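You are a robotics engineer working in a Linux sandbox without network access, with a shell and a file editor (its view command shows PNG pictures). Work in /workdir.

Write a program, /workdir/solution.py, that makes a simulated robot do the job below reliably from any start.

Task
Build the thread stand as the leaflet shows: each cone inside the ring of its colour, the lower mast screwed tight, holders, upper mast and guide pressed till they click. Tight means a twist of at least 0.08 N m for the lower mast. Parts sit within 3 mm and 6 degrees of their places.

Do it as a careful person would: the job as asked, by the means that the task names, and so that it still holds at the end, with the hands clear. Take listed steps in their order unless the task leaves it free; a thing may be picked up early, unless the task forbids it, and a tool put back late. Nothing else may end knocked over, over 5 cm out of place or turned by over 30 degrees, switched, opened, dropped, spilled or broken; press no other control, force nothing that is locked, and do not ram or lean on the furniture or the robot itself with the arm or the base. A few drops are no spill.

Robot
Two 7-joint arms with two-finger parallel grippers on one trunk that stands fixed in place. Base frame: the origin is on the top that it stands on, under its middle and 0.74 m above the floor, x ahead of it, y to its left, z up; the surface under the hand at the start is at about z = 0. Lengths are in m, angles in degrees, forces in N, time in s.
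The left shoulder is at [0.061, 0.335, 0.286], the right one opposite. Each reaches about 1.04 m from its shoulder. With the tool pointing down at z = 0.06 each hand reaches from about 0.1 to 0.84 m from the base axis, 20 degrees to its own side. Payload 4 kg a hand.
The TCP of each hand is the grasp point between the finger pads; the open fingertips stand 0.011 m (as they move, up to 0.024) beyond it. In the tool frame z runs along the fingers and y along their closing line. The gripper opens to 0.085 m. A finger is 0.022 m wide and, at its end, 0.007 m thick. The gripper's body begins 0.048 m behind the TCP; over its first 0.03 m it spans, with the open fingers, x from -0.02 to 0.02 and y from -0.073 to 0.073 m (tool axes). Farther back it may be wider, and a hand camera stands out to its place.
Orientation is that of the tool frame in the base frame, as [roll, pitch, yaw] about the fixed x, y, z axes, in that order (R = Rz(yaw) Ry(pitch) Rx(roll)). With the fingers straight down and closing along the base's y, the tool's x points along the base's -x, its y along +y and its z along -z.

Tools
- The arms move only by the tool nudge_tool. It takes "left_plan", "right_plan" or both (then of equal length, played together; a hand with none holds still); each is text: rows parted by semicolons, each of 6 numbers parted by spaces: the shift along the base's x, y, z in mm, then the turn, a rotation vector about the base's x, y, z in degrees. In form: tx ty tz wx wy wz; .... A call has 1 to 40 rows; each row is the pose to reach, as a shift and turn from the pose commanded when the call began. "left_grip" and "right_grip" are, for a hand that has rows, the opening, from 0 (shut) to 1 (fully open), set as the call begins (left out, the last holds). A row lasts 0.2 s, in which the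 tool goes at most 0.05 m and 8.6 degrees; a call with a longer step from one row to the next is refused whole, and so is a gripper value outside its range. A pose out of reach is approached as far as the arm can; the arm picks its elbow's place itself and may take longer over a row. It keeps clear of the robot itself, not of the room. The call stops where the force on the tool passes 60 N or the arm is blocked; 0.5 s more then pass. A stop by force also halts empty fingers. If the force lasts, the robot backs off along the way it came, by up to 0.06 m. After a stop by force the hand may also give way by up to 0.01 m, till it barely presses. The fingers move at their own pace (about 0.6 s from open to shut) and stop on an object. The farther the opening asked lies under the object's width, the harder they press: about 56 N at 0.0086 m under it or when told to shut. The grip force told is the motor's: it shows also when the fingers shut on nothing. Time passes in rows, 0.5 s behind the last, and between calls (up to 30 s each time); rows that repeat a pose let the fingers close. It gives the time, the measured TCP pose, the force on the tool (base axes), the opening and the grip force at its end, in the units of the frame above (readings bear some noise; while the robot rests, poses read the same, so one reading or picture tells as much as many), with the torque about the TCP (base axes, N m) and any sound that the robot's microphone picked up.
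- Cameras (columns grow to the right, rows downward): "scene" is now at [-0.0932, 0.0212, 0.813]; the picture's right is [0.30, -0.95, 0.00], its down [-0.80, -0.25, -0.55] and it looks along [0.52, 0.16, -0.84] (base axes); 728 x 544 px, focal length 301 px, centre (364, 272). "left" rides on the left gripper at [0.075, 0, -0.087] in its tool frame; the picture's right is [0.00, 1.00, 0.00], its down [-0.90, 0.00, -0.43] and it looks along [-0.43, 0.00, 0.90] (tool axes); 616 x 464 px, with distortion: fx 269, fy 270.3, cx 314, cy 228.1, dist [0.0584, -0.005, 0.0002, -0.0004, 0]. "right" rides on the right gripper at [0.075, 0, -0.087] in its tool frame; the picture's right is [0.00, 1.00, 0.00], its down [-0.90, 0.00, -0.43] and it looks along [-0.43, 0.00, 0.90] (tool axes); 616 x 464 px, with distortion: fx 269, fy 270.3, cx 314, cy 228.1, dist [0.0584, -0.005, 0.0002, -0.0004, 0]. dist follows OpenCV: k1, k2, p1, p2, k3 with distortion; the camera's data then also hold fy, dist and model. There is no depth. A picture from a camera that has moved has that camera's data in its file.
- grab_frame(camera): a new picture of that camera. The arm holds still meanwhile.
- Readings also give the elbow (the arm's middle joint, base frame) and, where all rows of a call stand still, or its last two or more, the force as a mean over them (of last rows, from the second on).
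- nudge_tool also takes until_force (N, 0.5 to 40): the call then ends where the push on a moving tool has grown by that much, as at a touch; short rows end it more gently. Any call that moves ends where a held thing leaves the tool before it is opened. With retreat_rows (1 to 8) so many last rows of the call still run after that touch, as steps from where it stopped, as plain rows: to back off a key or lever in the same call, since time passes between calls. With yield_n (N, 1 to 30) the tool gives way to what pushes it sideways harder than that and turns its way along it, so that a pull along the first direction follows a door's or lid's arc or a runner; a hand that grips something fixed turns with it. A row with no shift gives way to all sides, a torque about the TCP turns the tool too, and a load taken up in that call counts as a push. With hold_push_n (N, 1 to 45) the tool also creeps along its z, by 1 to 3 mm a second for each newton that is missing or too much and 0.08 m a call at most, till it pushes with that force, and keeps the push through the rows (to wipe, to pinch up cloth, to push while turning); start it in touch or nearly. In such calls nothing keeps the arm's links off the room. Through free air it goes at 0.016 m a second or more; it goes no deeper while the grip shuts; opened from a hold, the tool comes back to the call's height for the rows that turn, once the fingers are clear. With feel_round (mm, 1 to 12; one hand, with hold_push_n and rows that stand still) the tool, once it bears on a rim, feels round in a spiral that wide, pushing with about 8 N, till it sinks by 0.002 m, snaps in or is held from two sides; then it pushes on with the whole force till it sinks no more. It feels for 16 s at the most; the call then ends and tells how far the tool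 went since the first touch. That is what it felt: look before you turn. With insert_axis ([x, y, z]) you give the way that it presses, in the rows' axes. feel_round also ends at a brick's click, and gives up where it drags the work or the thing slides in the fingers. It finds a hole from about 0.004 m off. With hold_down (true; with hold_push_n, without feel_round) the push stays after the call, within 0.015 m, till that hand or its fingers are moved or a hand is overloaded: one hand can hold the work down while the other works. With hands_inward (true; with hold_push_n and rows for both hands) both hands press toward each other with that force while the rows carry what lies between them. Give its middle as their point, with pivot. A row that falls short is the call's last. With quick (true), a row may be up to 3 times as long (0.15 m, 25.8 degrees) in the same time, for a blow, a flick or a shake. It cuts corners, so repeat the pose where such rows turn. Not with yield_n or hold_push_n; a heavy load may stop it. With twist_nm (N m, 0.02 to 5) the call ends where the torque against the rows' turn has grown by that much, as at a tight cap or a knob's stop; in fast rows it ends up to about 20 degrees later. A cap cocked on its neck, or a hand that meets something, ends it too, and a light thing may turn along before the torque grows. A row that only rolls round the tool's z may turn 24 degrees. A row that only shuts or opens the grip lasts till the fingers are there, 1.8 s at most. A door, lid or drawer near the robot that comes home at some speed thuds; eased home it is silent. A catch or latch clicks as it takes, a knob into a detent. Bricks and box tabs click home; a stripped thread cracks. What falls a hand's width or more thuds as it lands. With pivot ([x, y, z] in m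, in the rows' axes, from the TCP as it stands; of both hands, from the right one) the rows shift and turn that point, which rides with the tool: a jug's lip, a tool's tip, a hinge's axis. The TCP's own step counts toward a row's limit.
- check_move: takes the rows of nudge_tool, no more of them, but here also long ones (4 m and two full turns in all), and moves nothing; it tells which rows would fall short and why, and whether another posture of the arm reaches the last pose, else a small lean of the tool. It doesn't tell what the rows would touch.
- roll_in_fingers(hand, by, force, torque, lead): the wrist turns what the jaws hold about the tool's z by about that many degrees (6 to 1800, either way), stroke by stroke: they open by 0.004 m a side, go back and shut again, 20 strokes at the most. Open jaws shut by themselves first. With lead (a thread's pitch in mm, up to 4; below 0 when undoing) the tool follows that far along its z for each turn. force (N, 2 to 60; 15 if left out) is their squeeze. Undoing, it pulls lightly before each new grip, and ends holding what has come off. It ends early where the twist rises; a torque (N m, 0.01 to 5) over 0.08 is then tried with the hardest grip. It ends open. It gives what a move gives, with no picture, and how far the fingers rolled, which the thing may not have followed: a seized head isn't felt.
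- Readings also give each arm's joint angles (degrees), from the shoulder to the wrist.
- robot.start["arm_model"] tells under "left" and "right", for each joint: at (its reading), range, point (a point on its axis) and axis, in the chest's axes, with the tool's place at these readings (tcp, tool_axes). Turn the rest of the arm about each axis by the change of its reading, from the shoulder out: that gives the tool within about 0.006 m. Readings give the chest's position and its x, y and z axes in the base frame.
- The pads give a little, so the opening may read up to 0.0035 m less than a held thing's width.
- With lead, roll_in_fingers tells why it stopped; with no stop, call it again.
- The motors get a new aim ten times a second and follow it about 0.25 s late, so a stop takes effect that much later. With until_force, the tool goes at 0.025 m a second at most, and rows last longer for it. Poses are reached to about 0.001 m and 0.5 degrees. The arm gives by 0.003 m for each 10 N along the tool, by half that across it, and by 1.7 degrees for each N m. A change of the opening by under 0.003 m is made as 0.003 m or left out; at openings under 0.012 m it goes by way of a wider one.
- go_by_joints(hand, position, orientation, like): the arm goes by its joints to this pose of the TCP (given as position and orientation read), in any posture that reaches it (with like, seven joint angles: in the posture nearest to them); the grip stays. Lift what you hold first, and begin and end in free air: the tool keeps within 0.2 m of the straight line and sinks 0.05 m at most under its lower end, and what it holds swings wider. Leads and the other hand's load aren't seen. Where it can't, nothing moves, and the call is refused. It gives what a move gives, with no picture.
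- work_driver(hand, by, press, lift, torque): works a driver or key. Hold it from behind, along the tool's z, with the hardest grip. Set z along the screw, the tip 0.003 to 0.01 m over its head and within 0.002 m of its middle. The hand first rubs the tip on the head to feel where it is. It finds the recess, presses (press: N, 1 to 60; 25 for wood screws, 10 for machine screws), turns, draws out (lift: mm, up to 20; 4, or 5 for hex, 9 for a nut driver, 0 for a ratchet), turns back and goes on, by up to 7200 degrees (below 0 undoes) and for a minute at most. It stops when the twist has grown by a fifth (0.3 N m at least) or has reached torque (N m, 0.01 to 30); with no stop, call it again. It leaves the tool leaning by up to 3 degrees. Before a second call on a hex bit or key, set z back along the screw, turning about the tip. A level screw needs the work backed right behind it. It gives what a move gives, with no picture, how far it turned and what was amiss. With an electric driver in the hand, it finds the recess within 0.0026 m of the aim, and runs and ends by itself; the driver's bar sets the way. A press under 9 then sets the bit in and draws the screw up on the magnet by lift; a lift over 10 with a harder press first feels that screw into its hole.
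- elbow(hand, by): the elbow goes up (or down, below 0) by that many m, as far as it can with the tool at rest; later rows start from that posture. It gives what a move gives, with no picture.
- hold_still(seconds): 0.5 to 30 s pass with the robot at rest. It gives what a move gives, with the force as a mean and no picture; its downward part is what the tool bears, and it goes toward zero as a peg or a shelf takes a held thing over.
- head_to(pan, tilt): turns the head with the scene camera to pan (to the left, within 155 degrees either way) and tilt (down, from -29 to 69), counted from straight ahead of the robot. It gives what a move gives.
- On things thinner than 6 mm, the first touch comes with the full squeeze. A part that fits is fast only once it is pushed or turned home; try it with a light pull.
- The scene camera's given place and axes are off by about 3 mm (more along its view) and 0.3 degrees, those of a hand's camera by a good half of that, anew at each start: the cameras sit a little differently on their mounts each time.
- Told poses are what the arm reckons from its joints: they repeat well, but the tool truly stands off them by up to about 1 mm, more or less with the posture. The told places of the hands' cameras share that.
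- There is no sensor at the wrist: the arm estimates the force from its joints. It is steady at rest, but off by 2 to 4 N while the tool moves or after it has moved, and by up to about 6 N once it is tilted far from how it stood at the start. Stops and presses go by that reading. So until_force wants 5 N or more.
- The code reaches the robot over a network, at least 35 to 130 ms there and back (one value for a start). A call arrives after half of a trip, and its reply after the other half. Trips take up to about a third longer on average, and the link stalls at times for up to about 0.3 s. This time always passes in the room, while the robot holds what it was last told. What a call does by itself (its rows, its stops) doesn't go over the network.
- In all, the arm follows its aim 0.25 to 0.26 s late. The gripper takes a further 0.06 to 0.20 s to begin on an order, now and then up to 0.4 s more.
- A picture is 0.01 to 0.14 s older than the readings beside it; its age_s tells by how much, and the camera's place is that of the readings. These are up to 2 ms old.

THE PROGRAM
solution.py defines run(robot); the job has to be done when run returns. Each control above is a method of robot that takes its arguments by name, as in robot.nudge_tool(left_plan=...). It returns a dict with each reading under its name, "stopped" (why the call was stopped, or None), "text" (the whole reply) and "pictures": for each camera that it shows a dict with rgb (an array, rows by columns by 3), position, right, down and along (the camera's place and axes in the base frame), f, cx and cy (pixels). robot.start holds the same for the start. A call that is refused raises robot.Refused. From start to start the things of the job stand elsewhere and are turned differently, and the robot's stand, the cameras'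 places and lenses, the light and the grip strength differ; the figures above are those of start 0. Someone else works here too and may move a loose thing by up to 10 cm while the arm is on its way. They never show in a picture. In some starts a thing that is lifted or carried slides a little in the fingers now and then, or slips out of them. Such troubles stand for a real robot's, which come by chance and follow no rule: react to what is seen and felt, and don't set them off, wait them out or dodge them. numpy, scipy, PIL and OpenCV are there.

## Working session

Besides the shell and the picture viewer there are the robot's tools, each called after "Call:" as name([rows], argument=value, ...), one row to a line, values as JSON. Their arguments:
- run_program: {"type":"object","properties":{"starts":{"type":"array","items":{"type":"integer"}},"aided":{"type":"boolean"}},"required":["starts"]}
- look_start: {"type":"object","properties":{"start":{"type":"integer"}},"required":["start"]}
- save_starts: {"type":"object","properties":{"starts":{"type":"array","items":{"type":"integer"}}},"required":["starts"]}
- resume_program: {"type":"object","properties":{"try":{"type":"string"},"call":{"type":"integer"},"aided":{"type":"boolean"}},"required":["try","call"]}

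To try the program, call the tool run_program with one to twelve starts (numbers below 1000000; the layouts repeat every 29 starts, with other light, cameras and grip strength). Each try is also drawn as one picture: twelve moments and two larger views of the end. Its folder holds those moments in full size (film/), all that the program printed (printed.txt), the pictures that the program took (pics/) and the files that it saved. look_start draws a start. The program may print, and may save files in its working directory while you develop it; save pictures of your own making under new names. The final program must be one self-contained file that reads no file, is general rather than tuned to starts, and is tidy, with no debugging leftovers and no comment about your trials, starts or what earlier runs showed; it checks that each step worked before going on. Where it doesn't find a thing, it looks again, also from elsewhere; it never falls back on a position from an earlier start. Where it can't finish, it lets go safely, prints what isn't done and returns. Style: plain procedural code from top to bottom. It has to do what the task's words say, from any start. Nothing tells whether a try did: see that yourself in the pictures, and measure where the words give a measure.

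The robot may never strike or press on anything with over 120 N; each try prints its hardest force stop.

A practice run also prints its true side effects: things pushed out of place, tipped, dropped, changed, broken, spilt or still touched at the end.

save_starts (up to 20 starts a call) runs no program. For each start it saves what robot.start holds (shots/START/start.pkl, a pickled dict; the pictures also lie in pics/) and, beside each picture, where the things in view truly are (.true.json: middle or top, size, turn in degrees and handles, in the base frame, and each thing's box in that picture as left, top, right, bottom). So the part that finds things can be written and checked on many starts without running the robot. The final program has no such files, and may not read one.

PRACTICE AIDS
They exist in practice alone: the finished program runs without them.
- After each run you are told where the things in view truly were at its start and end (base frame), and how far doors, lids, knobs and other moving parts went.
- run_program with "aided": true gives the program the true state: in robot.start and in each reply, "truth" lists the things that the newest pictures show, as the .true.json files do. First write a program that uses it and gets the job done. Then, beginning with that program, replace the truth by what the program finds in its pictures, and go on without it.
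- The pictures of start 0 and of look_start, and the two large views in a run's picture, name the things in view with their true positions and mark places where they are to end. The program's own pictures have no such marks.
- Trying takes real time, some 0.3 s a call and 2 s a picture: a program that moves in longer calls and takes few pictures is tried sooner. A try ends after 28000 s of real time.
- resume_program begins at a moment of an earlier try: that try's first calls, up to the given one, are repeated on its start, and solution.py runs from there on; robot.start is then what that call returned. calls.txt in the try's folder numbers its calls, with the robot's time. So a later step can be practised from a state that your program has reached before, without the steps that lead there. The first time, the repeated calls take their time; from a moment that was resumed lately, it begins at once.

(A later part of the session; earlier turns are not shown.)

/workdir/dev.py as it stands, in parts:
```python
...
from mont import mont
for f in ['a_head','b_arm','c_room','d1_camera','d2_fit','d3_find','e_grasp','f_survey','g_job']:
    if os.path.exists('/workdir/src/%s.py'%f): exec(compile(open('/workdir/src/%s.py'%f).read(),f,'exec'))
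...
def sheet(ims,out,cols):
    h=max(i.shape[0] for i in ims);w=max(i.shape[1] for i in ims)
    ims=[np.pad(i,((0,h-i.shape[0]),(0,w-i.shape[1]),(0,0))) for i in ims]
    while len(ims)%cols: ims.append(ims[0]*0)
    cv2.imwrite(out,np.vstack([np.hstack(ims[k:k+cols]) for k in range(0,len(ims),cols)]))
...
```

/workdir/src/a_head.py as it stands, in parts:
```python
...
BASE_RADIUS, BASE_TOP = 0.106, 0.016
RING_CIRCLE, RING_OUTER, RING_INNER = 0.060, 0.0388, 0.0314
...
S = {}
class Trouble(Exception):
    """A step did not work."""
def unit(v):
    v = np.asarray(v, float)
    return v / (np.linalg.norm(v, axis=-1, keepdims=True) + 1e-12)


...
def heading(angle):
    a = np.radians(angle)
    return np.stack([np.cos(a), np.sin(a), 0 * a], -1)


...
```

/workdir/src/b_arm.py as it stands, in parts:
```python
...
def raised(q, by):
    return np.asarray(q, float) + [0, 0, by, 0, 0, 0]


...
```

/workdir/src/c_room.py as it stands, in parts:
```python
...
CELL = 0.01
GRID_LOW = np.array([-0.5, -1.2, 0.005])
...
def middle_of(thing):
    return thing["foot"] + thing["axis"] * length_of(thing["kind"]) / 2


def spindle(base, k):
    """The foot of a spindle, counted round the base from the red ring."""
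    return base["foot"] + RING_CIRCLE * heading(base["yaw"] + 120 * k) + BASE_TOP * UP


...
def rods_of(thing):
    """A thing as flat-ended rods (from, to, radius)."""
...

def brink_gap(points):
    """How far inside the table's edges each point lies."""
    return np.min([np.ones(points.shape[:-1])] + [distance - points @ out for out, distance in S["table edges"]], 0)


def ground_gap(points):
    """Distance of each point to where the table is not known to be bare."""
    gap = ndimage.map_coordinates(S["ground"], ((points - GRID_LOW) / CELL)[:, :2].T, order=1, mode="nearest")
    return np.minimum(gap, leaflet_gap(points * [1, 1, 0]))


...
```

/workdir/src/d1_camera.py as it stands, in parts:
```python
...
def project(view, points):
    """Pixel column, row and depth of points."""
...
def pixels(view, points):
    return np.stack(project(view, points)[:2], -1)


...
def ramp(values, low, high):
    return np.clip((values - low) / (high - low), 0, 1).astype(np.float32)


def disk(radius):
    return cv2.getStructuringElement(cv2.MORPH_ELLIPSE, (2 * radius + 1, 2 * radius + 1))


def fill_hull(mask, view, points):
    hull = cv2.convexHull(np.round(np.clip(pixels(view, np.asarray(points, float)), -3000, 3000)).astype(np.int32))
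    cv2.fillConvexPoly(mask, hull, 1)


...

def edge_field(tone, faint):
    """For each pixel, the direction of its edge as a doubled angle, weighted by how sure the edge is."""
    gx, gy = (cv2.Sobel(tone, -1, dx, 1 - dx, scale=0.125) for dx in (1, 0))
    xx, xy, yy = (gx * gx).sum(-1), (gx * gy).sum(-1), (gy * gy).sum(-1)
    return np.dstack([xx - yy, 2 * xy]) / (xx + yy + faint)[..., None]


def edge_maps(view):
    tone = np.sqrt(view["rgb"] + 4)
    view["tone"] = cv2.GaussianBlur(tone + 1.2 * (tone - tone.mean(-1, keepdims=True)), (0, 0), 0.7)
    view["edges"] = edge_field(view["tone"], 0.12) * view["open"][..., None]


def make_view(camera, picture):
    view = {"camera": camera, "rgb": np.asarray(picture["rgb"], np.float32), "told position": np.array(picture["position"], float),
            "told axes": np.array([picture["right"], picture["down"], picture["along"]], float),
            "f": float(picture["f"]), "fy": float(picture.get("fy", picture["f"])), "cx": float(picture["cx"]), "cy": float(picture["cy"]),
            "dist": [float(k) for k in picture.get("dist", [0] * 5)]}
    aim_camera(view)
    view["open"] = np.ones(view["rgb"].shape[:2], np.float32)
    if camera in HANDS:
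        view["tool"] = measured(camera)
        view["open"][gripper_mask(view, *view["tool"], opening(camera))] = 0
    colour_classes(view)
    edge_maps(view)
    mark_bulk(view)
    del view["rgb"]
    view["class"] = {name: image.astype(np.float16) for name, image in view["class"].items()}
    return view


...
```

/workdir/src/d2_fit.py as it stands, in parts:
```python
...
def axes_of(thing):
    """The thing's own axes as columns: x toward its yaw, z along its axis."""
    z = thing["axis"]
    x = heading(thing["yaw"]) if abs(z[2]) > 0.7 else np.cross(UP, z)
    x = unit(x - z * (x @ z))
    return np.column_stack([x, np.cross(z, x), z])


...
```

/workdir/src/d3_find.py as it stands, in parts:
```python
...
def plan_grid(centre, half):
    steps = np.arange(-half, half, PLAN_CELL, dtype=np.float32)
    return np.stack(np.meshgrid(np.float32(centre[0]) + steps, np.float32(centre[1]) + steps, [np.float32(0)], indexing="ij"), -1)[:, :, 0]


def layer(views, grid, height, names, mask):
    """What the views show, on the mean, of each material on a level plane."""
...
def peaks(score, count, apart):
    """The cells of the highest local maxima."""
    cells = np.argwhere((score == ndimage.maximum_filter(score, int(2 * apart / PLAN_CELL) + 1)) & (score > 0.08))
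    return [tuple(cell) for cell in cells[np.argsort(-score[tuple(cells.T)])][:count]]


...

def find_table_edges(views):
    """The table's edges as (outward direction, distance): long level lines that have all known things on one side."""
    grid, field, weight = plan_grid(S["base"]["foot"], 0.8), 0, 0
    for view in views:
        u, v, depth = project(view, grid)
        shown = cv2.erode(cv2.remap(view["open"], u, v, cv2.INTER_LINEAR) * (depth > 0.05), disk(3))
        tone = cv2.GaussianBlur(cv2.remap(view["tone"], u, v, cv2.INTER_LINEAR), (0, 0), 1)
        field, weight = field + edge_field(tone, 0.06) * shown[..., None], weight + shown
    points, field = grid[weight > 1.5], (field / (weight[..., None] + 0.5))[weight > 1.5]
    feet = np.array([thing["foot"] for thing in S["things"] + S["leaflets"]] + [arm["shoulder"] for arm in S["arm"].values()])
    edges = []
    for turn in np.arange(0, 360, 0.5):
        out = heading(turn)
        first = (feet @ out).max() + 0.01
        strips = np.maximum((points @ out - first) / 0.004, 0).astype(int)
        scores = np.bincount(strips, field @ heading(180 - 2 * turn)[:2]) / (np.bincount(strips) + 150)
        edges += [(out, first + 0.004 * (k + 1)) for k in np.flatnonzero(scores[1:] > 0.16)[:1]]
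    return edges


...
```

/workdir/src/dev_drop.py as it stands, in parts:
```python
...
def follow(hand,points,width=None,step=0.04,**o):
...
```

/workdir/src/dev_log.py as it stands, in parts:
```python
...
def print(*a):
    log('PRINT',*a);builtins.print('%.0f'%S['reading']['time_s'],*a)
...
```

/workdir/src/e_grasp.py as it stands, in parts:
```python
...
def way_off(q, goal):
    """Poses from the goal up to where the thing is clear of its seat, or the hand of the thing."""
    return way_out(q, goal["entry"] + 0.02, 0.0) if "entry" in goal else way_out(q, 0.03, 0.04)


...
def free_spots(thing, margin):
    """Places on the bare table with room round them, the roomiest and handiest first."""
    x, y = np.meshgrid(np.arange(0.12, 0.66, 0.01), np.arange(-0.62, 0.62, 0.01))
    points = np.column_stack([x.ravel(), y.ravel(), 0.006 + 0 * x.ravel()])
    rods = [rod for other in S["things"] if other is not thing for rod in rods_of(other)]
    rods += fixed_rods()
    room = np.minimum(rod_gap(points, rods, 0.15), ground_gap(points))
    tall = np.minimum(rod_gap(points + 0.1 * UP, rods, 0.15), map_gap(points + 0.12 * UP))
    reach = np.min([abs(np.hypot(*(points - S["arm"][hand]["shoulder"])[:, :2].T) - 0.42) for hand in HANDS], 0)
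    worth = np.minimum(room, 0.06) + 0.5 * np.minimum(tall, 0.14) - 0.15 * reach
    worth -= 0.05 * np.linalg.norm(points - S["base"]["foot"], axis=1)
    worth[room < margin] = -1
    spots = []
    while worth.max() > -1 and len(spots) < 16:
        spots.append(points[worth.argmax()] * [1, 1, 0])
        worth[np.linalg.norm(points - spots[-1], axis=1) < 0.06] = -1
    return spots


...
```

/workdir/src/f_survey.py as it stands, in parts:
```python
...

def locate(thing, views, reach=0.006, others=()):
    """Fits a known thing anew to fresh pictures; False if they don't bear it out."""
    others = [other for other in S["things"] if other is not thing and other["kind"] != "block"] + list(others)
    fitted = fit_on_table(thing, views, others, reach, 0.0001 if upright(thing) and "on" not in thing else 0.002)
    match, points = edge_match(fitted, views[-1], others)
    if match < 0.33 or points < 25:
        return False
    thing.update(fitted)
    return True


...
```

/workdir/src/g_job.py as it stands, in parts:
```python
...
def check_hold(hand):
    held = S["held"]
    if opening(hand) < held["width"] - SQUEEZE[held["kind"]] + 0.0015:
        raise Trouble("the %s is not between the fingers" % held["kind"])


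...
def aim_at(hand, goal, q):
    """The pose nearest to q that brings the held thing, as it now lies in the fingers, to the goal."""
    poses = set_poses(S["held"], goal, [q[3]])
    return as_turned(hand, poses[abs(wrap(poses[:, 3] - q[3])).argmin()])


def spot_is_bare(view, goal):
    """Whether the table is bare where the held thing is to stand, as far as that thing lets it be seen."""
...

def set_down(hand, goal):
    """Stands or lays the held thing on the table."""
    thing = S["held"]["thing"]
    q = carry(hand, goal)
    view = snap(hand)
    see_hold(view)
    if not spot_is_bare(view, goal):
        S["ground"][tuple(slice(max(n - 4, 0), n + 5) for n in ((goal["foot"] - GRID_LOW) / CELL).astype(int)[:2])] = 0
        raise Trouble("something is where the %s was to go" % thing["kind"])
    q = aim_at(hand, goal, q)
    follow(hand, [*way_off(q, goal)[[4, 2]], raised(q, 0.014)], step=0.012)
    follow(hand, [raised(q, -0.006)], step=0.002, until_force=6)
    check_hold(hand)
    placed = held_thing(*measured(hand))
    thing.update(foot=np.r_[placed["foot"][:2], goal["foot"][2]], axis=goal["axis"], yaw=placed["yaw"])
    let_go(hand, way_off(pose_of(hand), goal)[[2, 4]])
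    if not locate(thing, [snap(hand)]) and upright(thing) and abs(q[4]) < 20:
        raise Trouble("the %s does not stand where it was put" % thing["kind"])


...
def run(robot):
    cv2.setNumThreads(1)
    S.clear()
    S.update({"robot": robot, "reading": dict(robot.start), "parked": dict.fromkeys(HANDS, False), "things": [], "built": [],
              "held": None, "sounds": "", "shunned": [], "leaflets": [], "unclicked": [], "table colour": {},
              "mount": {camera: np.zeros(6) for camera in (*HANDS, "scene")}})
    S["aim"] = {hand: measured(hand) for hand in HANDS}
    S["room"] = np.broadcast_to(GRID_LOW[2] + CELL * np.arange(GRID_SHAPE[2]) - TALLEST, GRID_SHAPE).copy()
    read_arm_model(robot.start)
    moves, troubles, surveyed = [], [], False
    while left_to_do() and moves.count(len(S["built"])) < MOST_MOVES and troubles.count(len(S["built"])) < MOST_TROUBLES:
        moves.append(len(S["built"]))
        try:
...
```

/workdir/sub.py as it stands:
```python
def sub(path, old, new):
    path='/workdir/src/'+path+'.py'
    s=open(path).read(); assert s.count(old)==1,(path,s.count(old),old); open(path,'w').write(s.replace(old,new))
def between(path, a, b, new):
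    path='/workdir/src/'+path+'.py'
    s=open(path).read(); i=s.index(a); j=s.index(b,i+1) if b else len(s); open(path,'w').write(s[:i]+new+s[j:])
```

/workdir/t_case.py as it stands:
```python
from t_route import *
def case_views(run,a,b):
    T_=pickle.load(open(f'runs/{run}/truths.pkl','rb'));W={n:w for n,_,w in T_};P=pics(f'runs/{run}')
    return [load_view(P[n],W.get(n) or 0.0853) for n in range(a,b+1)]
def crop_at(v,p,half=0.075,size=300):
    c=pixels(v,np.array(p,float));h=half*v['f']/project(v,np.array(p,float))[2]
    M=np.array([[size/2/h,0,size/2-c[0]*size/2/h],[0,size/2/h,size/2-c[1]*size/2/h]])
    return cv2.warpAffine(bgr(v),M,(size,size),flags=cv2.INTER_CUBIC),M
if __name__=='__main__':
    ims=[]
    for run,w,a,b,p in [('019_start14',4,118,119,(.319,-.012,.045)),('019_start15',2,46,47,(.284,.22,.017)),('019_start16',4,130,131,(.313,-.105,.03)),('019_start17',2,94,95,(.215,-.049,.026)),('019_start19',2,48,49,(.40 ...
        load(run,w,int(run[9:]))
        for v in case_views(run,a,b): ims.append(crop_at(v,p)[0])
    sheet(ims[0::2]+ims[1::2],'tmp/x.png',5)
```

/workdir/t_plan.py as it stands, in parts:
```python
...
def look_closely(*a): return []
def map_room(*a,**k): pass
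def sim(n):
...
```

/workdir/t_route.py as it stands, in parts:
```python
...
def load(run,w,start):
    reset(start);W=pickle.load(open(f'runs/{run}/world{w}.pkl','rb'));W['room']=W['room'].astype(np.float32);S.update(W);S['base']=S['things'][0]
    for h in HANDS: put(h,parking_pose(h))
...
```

View /workdir/tmp/x.png

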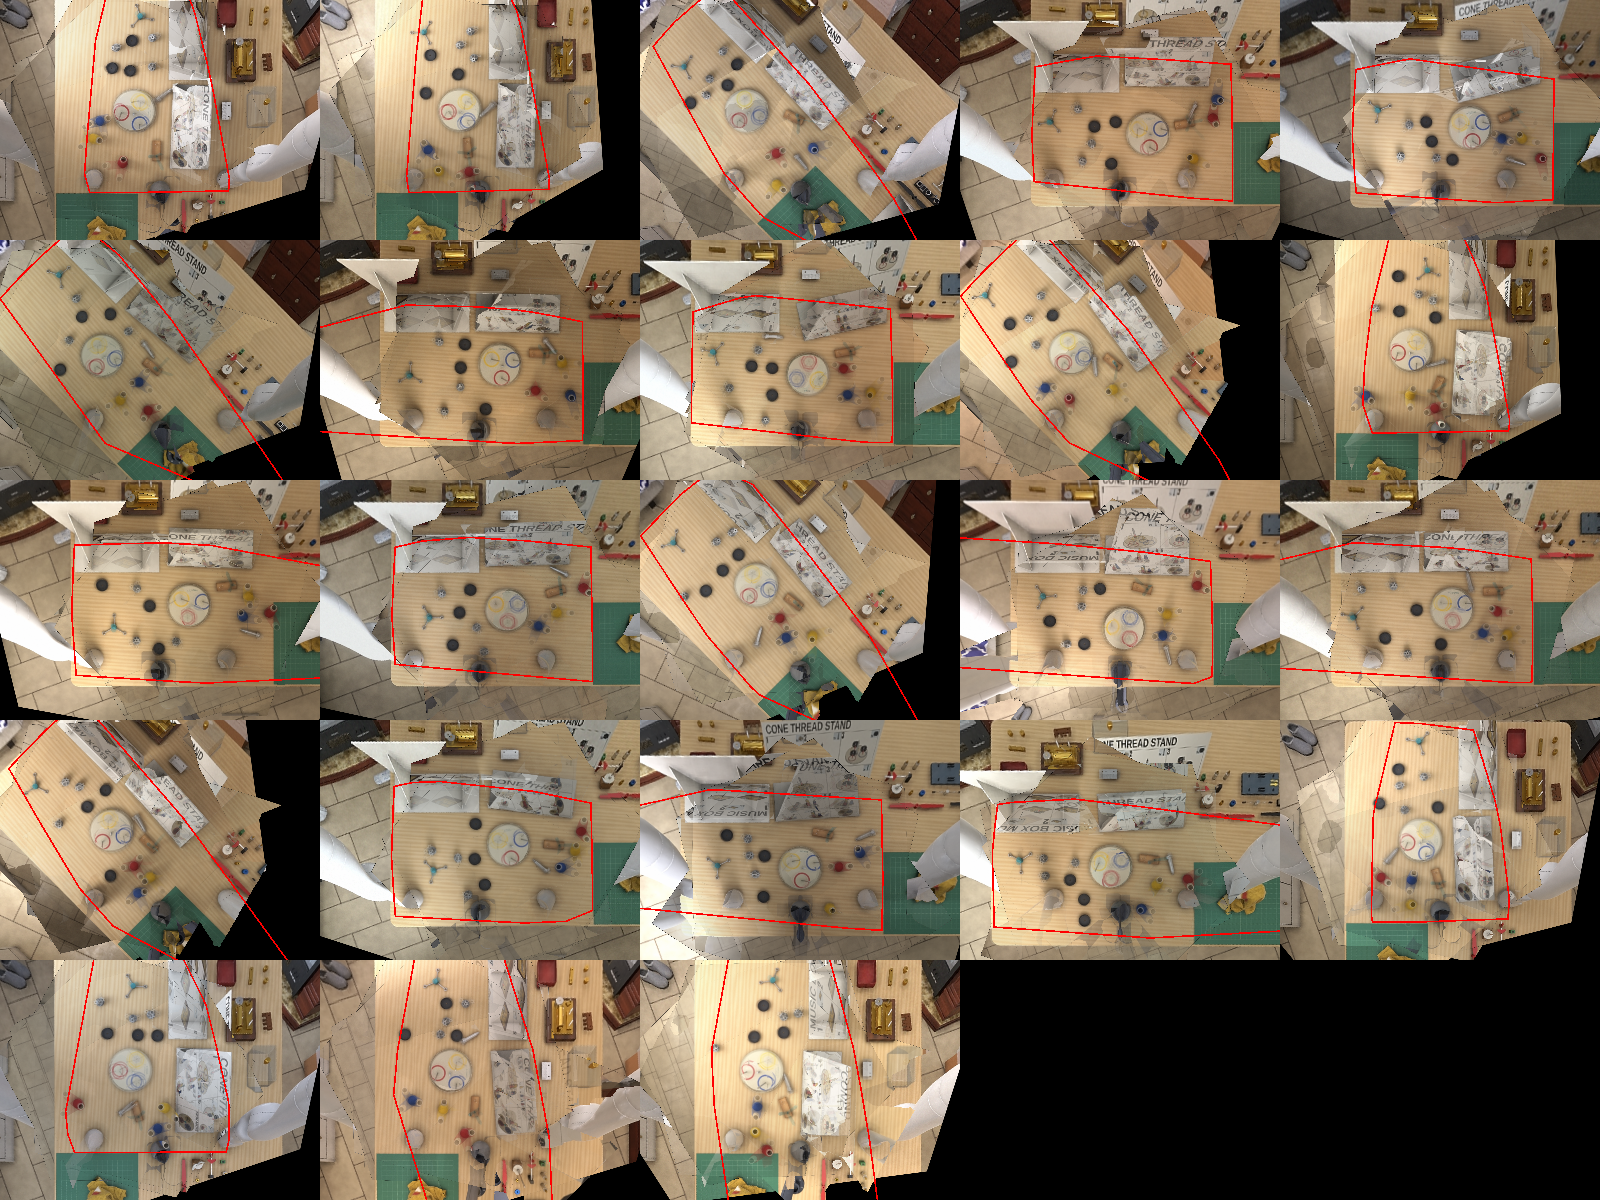

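```bash
cd /workdir; cat t_plan.py; cat > q.py <<'E'
from sub import *
between('d3_find','def find_table_edges','def map_room','')
between('d1_camera','def edge_field','def make_view','''def edge_maps(view):
    """For each pixel, the direction of its edge as a doubled angle, weighted by how sure the edge is."""
    tone = np.sqrt(view["rgb"] + 4)
    view["tone"] = cv2.GaussianBlur(tone + 1.2 * (tone - tone.mean(-1, keepdims=True)), (0, 0), 0.7)
    gx, gy = (cv2.Sobel(view["tone"], -1, dx, 1 - dx, scale=0.125) for dx in (1, 0))
    xx, xy, yy = (gx * gx).sum(-1), (gx * gy).sum(-1), (gy * gy).sum(-1)
    view["edges"] = np.dstack([xx - yy, 2 * xy]) * (view["open"] / (xx + yy + 0.12))[..., None]


''')
between('c_room','def brink_gap','def ground_gap','''def beyond_table(points):
    """How far each point lies outside what is sure to be table: the span of all that was seen standing on it."""
    ways = heading(np.arange(0, 360, 5)).T
    feet = np.array(S["stood"] + [arm["shoulder"] for arm in S["arm"].values()])
    return (points @ ways - (feet @ ways).max(0)).max(-1)


''')
sub('e_grasp','''    worth -= 0.05 * np.linalg.norm(points - S["base"]["foot"], axis=1)
    worth[room < margin] = -1
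''','''    outside = beyond_table(points)
    worth -= 0.05 * np.linalg.norm(points - S["base"]["foot"], axis=1) + 0.3 * np.maximum(outside + 0.02, 0)
    worth[(room < margin) | (outside > 0.04)] = -1
''')
sub('f_survey','''        else:
            break


def locate(thing''','''        else:
            break
    S["stood"] = S["stood"] or [thing["foot"] for thing in S["things"] + S["leaflets"] if thing.get("likeness", 1) > 0.5]


def locate(thing''')
sub('g_job','''"shunned": [], "leaflets": [],''','''"shunned": [], "leaflets": [], "stood": [],''')
sub('g_job','''    if not spot_is_bare(view, goal):
        S["ground"][tuple(slice(max(n - 4, 0), n + 5) for n in ((goal["foot"] - GRID_LOW) / CELL).astype(int)[:2])] = 0
        raise Trouble("something is where the %s was to go" % thing["kind"])
    q = aim_at(hand, goal, q)
    follow(hand, [*way_off(q, goal)[[4, 2]], raised(q, 0.014)], step=0.012)
    follow(hand, [raised(q, -0.006)], step=0.002, until_force=6)
    check_hold(hand)
''','''    if not spot_is_bare(view, goal):
        shun_spot(goal["foot"])
        raise Trouble("something is where the %s was to go" % thing["kind"])
    q = aim_at(hand, goal, q)
    follow(hand, [*way_off(q, goal)[[4, 2]], raised(q, 0.014)], step=0.012)
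    borne = follow(hand, [raised(q, -0.014)], step=0.002, until_force=6)["stopped"]
    check_hold(hand)
    if not borne:
        follow(hand, way_off(q, goal)[[2, 4]], step=0.012)
        shun_spot(goal["foot"])
        raise Trouble("nothing bears the %s where it was to go" % thing["kind"])
''')
sub('g_job','''def set_down(hand, goal):''','''def shun_spot(point):
    S["ground"][tuple(slice(max(n - 4, 0), n + 5) for n in ((point - GRID_LOW) / CELL).astype(int)[:2])] = 0


def set_down(hand, goal):''')
E
python3 q.py; sed -i "s/S.update(W);S\['base'\]=S\['things'\]\[0\]/S.update(W);S['base']=S['things'][0];S['stood']=[t['foot'] for t in S['things']+S['leaflets']]/" t_route.py
```

```text
exec(open('dev.py').read())
def load_world(n):
    reset(n);S.update(pickle.load(open('tmp/world_%d.pkl'%n,'rb')));S['base']=S['things'][0]
def look_round(*a): print('   (look round)',end='');return []
def look_closely(*a): return []
def map_room(*a,**k): pass
def sim(n):
    load_world(n);out=[]
    for _ in range(30):
        if not left_to_do(): break
        t0=time.time()
        try: thing,k,hand,poses,goal=plan_next()
        except Trouble as e:
            out.append('FAIL %s %.0fs'%(e,time.time()-t0));kind,k=left_to_do()[0];S['built'].append((kind,k))
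            if 'no grip' in str(e):
                th=[t for t in S['things'] if same_sort(t,sort_of(kind,k)) and 'entry' not in t][0];S['things']=[t for t in S['things'] if t is not th]
            S['things'].append(seat_of(S['base'],kind,k));continue
        q=poses[0];held=in_hand(thing,q[:3],frame(q));pl,w=placings(hand,held,goal,[thing])
        g=rated(hand,way_out(poses[:1]),held['width'],[thing],load_balls(held))[1][0]
        dt=time.time()-t0
        if 'entry' not in goal or abs(q[4])>5 or min(g,w[0])<0.004: out.append('%s%s %s %+d%s>%+d %.0f/%.0f%s'%(thing['kind'],'' if 'entry' in goal else '~' if upright(goal) else '_',hand[0],q[4],'t%d'%q[5] if q[5] else '',pl[0,4],g*1000,w[0]*1000,' %.0fs'%dt if dt>4 else ''))
        if 'entry' in goal:
            S['things']=[t for t in S['things'] if t is not thing]+[seat_of(S['base'],thing['kind'],k)];S['built'].append((thing['kind'],k))
        else: thing.update(foot=goal['foot'],axis=goal['axis'],yaw=bearing(frame(pl[0])@held['mark']))
    print(n,'; '.join(out),flush=True)
if __name__=='__main__':
    for n in sys.argv[1:]: sim(int(n))
```

```bash
cd /workdir; grep -H "^ *[0-9]* #[0-9]* *\* " runs/01[3-8]*/log.txt runs/02*/log.txt | grep -v "snap\|roll_in" | cut -c6-170 | head -40; sed -n 8,22p runs/021_start20/log.txt | cut -c1-200
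```

```text
013_start7/log.txt: 193 #92    * nudge_tool stopped in row 6 (left hand): the held thing left the tool; the commanded pose is now the measured one  
013_start7/log.txt: 610 #252    * nudge_tool stopped in row 4 (left hand): it sank and bears again, or is held from two sides; the commanded pose is now the measured
013_start7/log.txt: 714 #316    * nudge_tool stopped in row 4 (right hand): it sank and bears again, or is held from two sides; the commanded pose is now the measure
014_start0/log.txt: 497 #216    * nudge_tool stopped in row 4 (right hand): it sank and bears again, or is held from two sides; the commanded pose is now the measure
014_start1/log.txt: 547 #261    * nudge_tool stopped in row 4 (right hand): it sank and bears again, or is held from two sides; the commanded pose is now the measure
014_start2/log.txt: 500 #215    * nudge_tool stopped in row 4 (left hand): it sank and bears again, or is held from two sides; the commanded pose is now the measured
014_start4/log.txt: 788 #372    * nudge_tool stopped in row 4 (right hand): it sank and bears again, or is held from two sides; the commanded pose is now the measure
016_start11/log.txt: 210 #94    * nudge_tool stopped in row 6 (right hand): the held thing left the tool; the commanded pose is now the measured one  
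016_start11/log.txt: 648 #250    * nudge_tool stopped in row 4 (right hand): it sank and bears again, or is held from two sides; the commanded pose is now the measur
016_start5/log.txt: 712 #299    * nudge_tool stopped in row 6 (right hand): the held thing left the tool; the commanded pose is now the measured one  
016_start5/log.txt: 840 #350    * nudge_tool stopped in row 4 (right hand): it sank and bears again, or is held from two sides; the commanded pose is now the measure
016_start5/log.txt: 908 #375    * nudge_tool stopped in row 4 (left hand): it sank and bears again, or is held from two sides; the commanded pose is now the measured
016_start5/log.txt: 955 #392    * nudge_tool stopped in row 6 (right hand): the held thing left the tool; the commanded pose is now the measured one  
018_start11/log.txt: 115 #55    * nudge_tool stopped in row 5 (right hand): the held thing left the tool; the commanded pose is now the measured one  
018_start11/log.txt: 440 #169    * nudge_tool stopped in row 4 (left hand): the held thing left the tool; the commanded pose is now the measured one  
018_start11/log.txt: 649 #281    * nudge_tool stopped in row 4 (right hand): it sank and bears again, or is held from two sides; the commanded pose is now the measur
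018_start11/log.txt: 675 #297    * nudge_tool stopped in row 6 (right hand): the held thing left the tool; the commanded pose is now the measured one  
018_start11/log.txt: 895 #392    * nudge_tool stopped in row 4 (right hand): it sank and bears again, or is held from two sides; the commanded pose is now the measur
018_start11/log.txt:1049 #483    * nudge_tool stopped in row 4 (right hand): it sank and bears again, or is held from two sides; the commanded pose is now the measur
018_start11/log.txt:1141 #526    * nudge_tool stopped in row 8 (right hand): the held thing left the tool; the commanded pose is now the measured one thud 
018_start11/log.txt:1329 #615    * nudge_tool stopped in row 1 (left hand): the held thing left the tool; the commanded pose is now the measured one  
018_start12/log.txt: 482 #228    * nudge_tool stopped in row 4 (left hand): it sank and bears again, or is held from two sides; the commanded pose is now the measure
018_start6/log.txt: 585 #274    * nudge_tool stopped in row 3 (right hand): the held thing left the tool; the commanded pose is now the measured one  
018_start8/log.txt: 801 #401    * nudge_tool stopped in row 4 (right hand): it sank and bears again, or is held from two sides; the commanded pose is now the measure
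018_start9/log.txt: 592 #273    * nudge_tool stopped in row 4 (right hand): it sank and bears again, or is held from two sides; the commanded pose is now the measure
020_start13/log.txt: 690 #320    * nudge_tool stopped in row 4 (right hand): it sank and bears again, or is held from two sides; the commanded pose is now the measur
020_start13/log.txt: 740 #344    * nudge_tool stopped in row 4 (left hand): it sank and bears again, or is held from two sides; the commanded pose is now the measure
020_start13/log.txt: 781 #364    * nudge_tool stopped in row 4 (left hand): it sank and bears again, or is held from two sides; the commanded pose is now the measure
020_start14/log.txt: 675 #316    * nudge_tool stopped in row 4 (left hand): it sank and bears again, or is held from two sides; the commanded pose is now the measure
020_start14/log.txt: 756 #357    * nudge_tool stopped in row 4 (left hand): it sank and bears again, or is held from two sides; the commanded pose is now the measure
020_start16/log.txt: 603 #293    * nudge_tool stopped in row 4 (right hand): it sank and bears again, or is held from two sides; the commanded pose is now the measur
021_start18/log.txt: 962 #434    * nudge_tool stopped in row 4 (right hand): it sank and bears again, or is held from two sides; the commanded pose is now the measur
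021_start18/log.txt:1133 #531    * nudge_tool stopped in row 4 (left hand): it sank and bears again, or is held from two sides; the commanded pose is now the measure
021_start18/log.txt:1215 #575    * nudge_tool stopped in row 4 (right hand): it sank and bears again, or is held from two sides; the commanded pose is now the measur
021_start21/log.txt: 645 #344    * nudge_tool stopped in row 4 (left hand): it sank and bears again, or is held from two sides; the commanded pose is now the measure
021_start22/log.txt: 119 #63    * nudge_tool None thud, thud 
 228 #101   close looks [('lower', 0.47, '[181 207 10]')] 2
 228 #101 SURVEY cpu 16 MB 462 13 of 13 leaflets 2 [('lower', 0.41, '[179 207 7]', 'lying')]
 228 #101 PLAN lower 0 left [214 162 29](-53 45 -8) [480 350 0] 
 254 #109   locate lower True 0.49 d[-4.1 3.9 2.1] e[-4.2 5.6 -5.8] tilt 88/84
 256 #111   locate lower True 0.41 d[1.1 -2.3 0.8] e[-2.3 3.9 -3.4] tilt 86/84
 262 #115   hold 0.25 w14.9 F36 d[0.0 0.0] 0.0 e[-3.3 3.2 -2.9] tilt 86/84
 266 #118   hold 0.11 w14.9 F36 d[0.0 0.0] 0.0 e[0.2 -2.6 -4.6] tilt 0/2
 277 #123   locate lower True 0.71 d[1.0 0.8 -0.0] e[0.9 -0.0 -0.7]
 277 #123 PLAN lower 0 left [481 352 84](0 0 0) seat 
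 283 #128   locate lower True 0.72 d[0.4 0.2 -0.0] e[1.3 0.2 -0.7]
 285 #130   locate lower True 0.74 d[-0.4 -0.2 -0.0] e[0.8 0.0 -0.7]
 291 #134   hold 0.68 w14.9 F38 d[0.0 0.0] 0.0 e[1.3 0.1 0.0]
 294 #137   hold 0.58 w14.9 F38 d[0.0 0.0] 0.0 e[1.3 -0.0 -0.5]
 294 #137   stand True 0.94 d[-0.4 -1.2] -0.0 e[1.2 -0.4] y0
 298 #139   sink 4.7 off [-0.2 0.0] lean 0.1
```

```bash
cd /workdir; cat > t_fall.py <<'E'
from t_case import *
CASES=[('019_start14',4,97,119,(.319,-.012,.045),'cup',67),('019_start15',2,38,47,(.284,.22,.017),'cup',23),('019_start16',4,95,131,(.313,-.105,.03),'cup',17),('019_start17',2,59,95,(.215,-.049,.026),'lower',93),('019_start19',2,20,49,(.402,.16,.066),'lower',0)]
def setup(c):
    run,w,a,b,p,kind,tilt=c;load(run,w,int(run[9:]));vs=case_views(run,a,b);p=np.array(p)
    S['things']=[t for t in S['things'] if not(t['kind']==kind and np.linalg.norm(middle_of(t)-p)<0.045 and 'entry' not in t)]
    return vs,p
E
cat > q.py <<'E'
from t_fall import *
def unexplained(view):
    """Where the view is clear of the edges of the known things."""
    known = np.zeros(view["open"].shape, np.uint8)
    for thing in S["things"]:
        for k, (a, b, radius) in enumerate(rods_of(thing)):
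            rim = (radius + 0.002) * heading(np.arange(0, 360, 10)) @ axes_of({"axis": unit(b - a), "yaw": 0.0}).T
            if project(view, a)[2] > 0.1:
                fill_hull(known, view, np.vstack([a + rim, b + rim]))
            if thing["kind"] == "base" and k == 0:
                for radius, value, centres in ((BASE_RADIUS - 0.004, 0, [b]), (RING_OUTER + 0.002, 1, [spindle(thing, j) for j in range(3)]),
                                               (RING_INNER - 0.002, 0, [spindle(thing, j) for j in range(3)])):
                    for c in centres:
                        cv2.fillConvexPoly(known, np.round(pixels(view, c + radius * heading(np.arange(0, 360, 10)))).astype(np.int32), value)
    return view["open"] * (1 - cv2.dilate(known, disk(1)))
def odd_map(views):
    grid = plan_grid(S["base"]["foot"], 0.16)
    for view in views:
        view["new"] = unexplained(view) * ~view['bulk'] if 0 else unexplained(view)
        view["class"]["odd"] = ramp(np.linalg.norm(view["edges"], axis=-1), 0.4, 0.8)
    L=[cv2.GaussianBlur(layer(views, grid, h, ("odd", "grey"), "new")["odd"],(0,0),4) for h in (0.02,0.04,0.06)]
    return grid,np.max(L,0)
ims=[]
for c in CASES:
    vs,p=setup(c);vs=vs[:8]
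    grid,sc=odd_map(vs)
    print(c[0],[(np.round(1000*(grid[k]-p))[:2],round(float(sc[k]),2)) for k in peaks(sc,4,0.03)])
    v=vs[1];b=S['base']['foot']
    ims.append(crop_at(v,b,0.16)[0])
    v2=dict(v,rgb=np.dstack([255*v['class']['odd']*v['new'],255*v['class']['odd']*v['new'],100*(1-v['new'])]));ims.append(crop_at(v2,b,0.16)[0])
    ims.append(cv2.resize(np.dstack([np.clip(sc*400,0,255)]*3).astype(np.uint8),(300,300)))
sheet(ims[0::3]+ims[1::3]+ims[2::3],'tmp/x.png',5)
E
python3 q.py
```

```text
019_start14 [(array([ 3., 21.]), 0.44), (array([ 13., -26.]), 0.42), (array([ 68., -51.]), 0.29), (array([  85., -109.]), 0.21)]
019_start15 [(array([ 29., -12.]), 0.58), (array([-11.,  20.]), 0.57), (array([229.,  -5.]), 0.37), (array([ 274., -107.]), 0.34)]
019_start16 [(array([-23.,  18.]), 0.53), (array([17., 18.]), 0.51), (array([172., -17.]), 0.44), (array([ 172., -132.]), 0.34)]
019_start17 [(array([29., 10.]), 0.58), (array([-31.,  -7.]), 0.55), (array([-164.,   70.]), 0.38), (array([-164.,   30.]), 0.37)]
019_start19 [(array([1., 0.]), 0.54), (array([  41., -220.]), 0.33), (array([ -16., -220.]), 0.32), (array([-159., -220.]), 0.31)]
```

View /workdir/tmp/x.png

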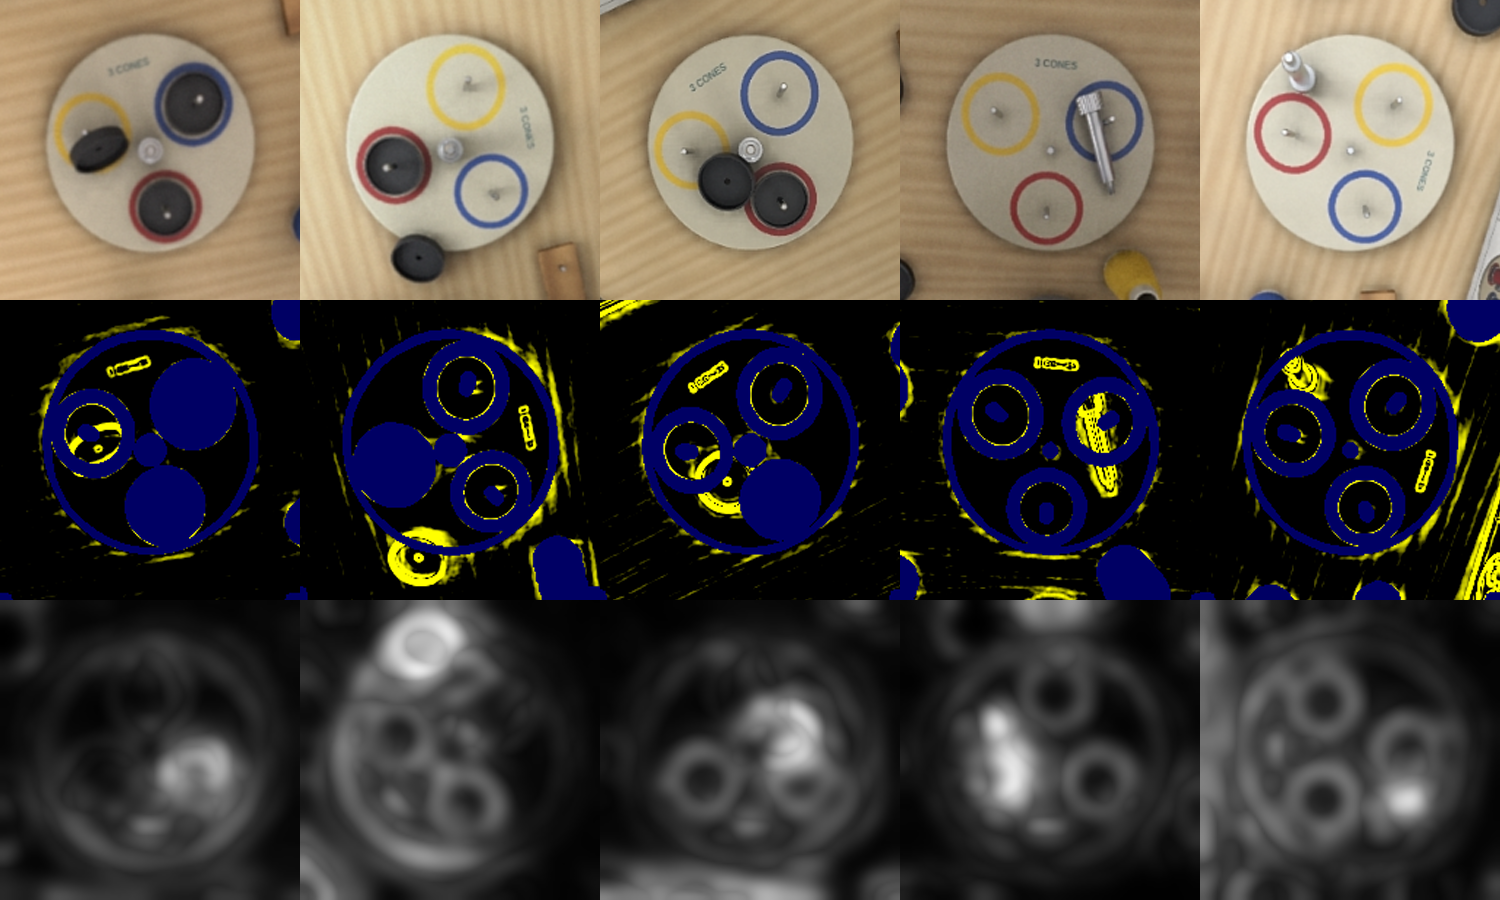

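```bash
cd /workdir; grep -n "axes_of\|\"yaw\"" src/[a-g]*.py | grep -v "^src/d2_fit.py:3:" | cut -c1-170
```

```text
src/c_room.py:25:    return base["foot"] + RING_CIRCLE * heading(base["yaw"] + 120 * k) + BASE_TOP * UP
src/c_room.py:36:    return {**sort_of(kind, k), "foot": foot + (height - BASE_TOP) * UP, "axis": UP, "yaw": base["yaw"], "entry": entry, "place": k}
src/c_room.py:62:        along = heading(thing["yaw"])
src/c_room.py:70:        rods += [(hub, hub + 0.067 * heading(thing["yaw"] + 120 * k), 0.004) for k in range(3)]
src/c_room.py:93:        along, across = abs(offsets @ heading(leaflet["yaw"])), offsets @ heading(leaflet["yaw"] + 90)
src/d2_fit.py:5:def axes_of(thing):
src/d2_fit.py:8:    x = heading(thing["yaw"]) if abs(z[2]) > 0.7 else np.cross(UP, z)
src/d2_fit.py:16:    axes = turn @ axes_of(thing)
src/d2_fit.py:17:    return {**thing, "foot": thing["foot"] + step[:3] + arm - turn @ arm, "axis": axes[:, 2], "yaw": float(bearing(axes[:, 0]))}
src/d2_fit.py:109:    axes = axes_of(thing)
src/d3_find.py:72:        base = {"kind": "base", "foot": grid[cell].astype(float), "axis": UP, "yaw": yaws[cell]}
src/d3_find.py:117:    kind, axes = thing["kind"], axes_of(thing)
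src/d3_find.py:156:            return [{**wanted, "foot": middle, "axis": UP, "yaw": turn} for middle, turn in found]
src/d3_find.py:157:        return [laid_down({**wanted, "yaw": 0.0}, middle, turn + flip) for middle, turn in found for flip in (0, 180)]
src/d3_find.py:161:    return [{**wanted, "foot": grid[cell] + height * UP, "axis": UP, "yaw": float(turn)}
src/d3_find.py:179:    part = {**sort, "foot": seat["foot"], "axis": UP, "yaw": seat["yaw"]}
src/d3_find.py:262:            leaflet = {"kind": "leaflet", "foot": foot, "axis": UP, "yaw": float(yaw + flip)}
src/d3_find.py:281:                across = axes_of({"axis": unit(b - a), "yaw": 0.0})
src/e_grasp.py:50:        return [thing["yaw"] + turn + np.arange(0, 360, 120) for turn in (0, 60, 30, 90)]
src/e_grasp.py:52:        return [thing["yaw"] + np.arange(0, 360, 60)]
src/e_grasp.py:58:    mark = heading(thing["yaw"]) if upright(thing) else unit(np.cross(UP, thing["axis"]))
src/e_grasp.py:86:            yaws = goal["yaw"] - bearing(frame([0, 0, 0, 0, lean, 0]) @ held["mark"]) + np.arange(0, 360, 120)
src/g_job.py:36:    return {**held["thing"], "foot": p + axes @ held["foot"], "axis": axes @ held["axis"], "yaw": float(bearing(axes @ held["mark"]))}
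src/g_job.py:155:    thing.update(foot=np.r_[placed["foot"][:2], goal["foot"][2]], axis=goal["axis"], yaw=placed["yaw"])
```

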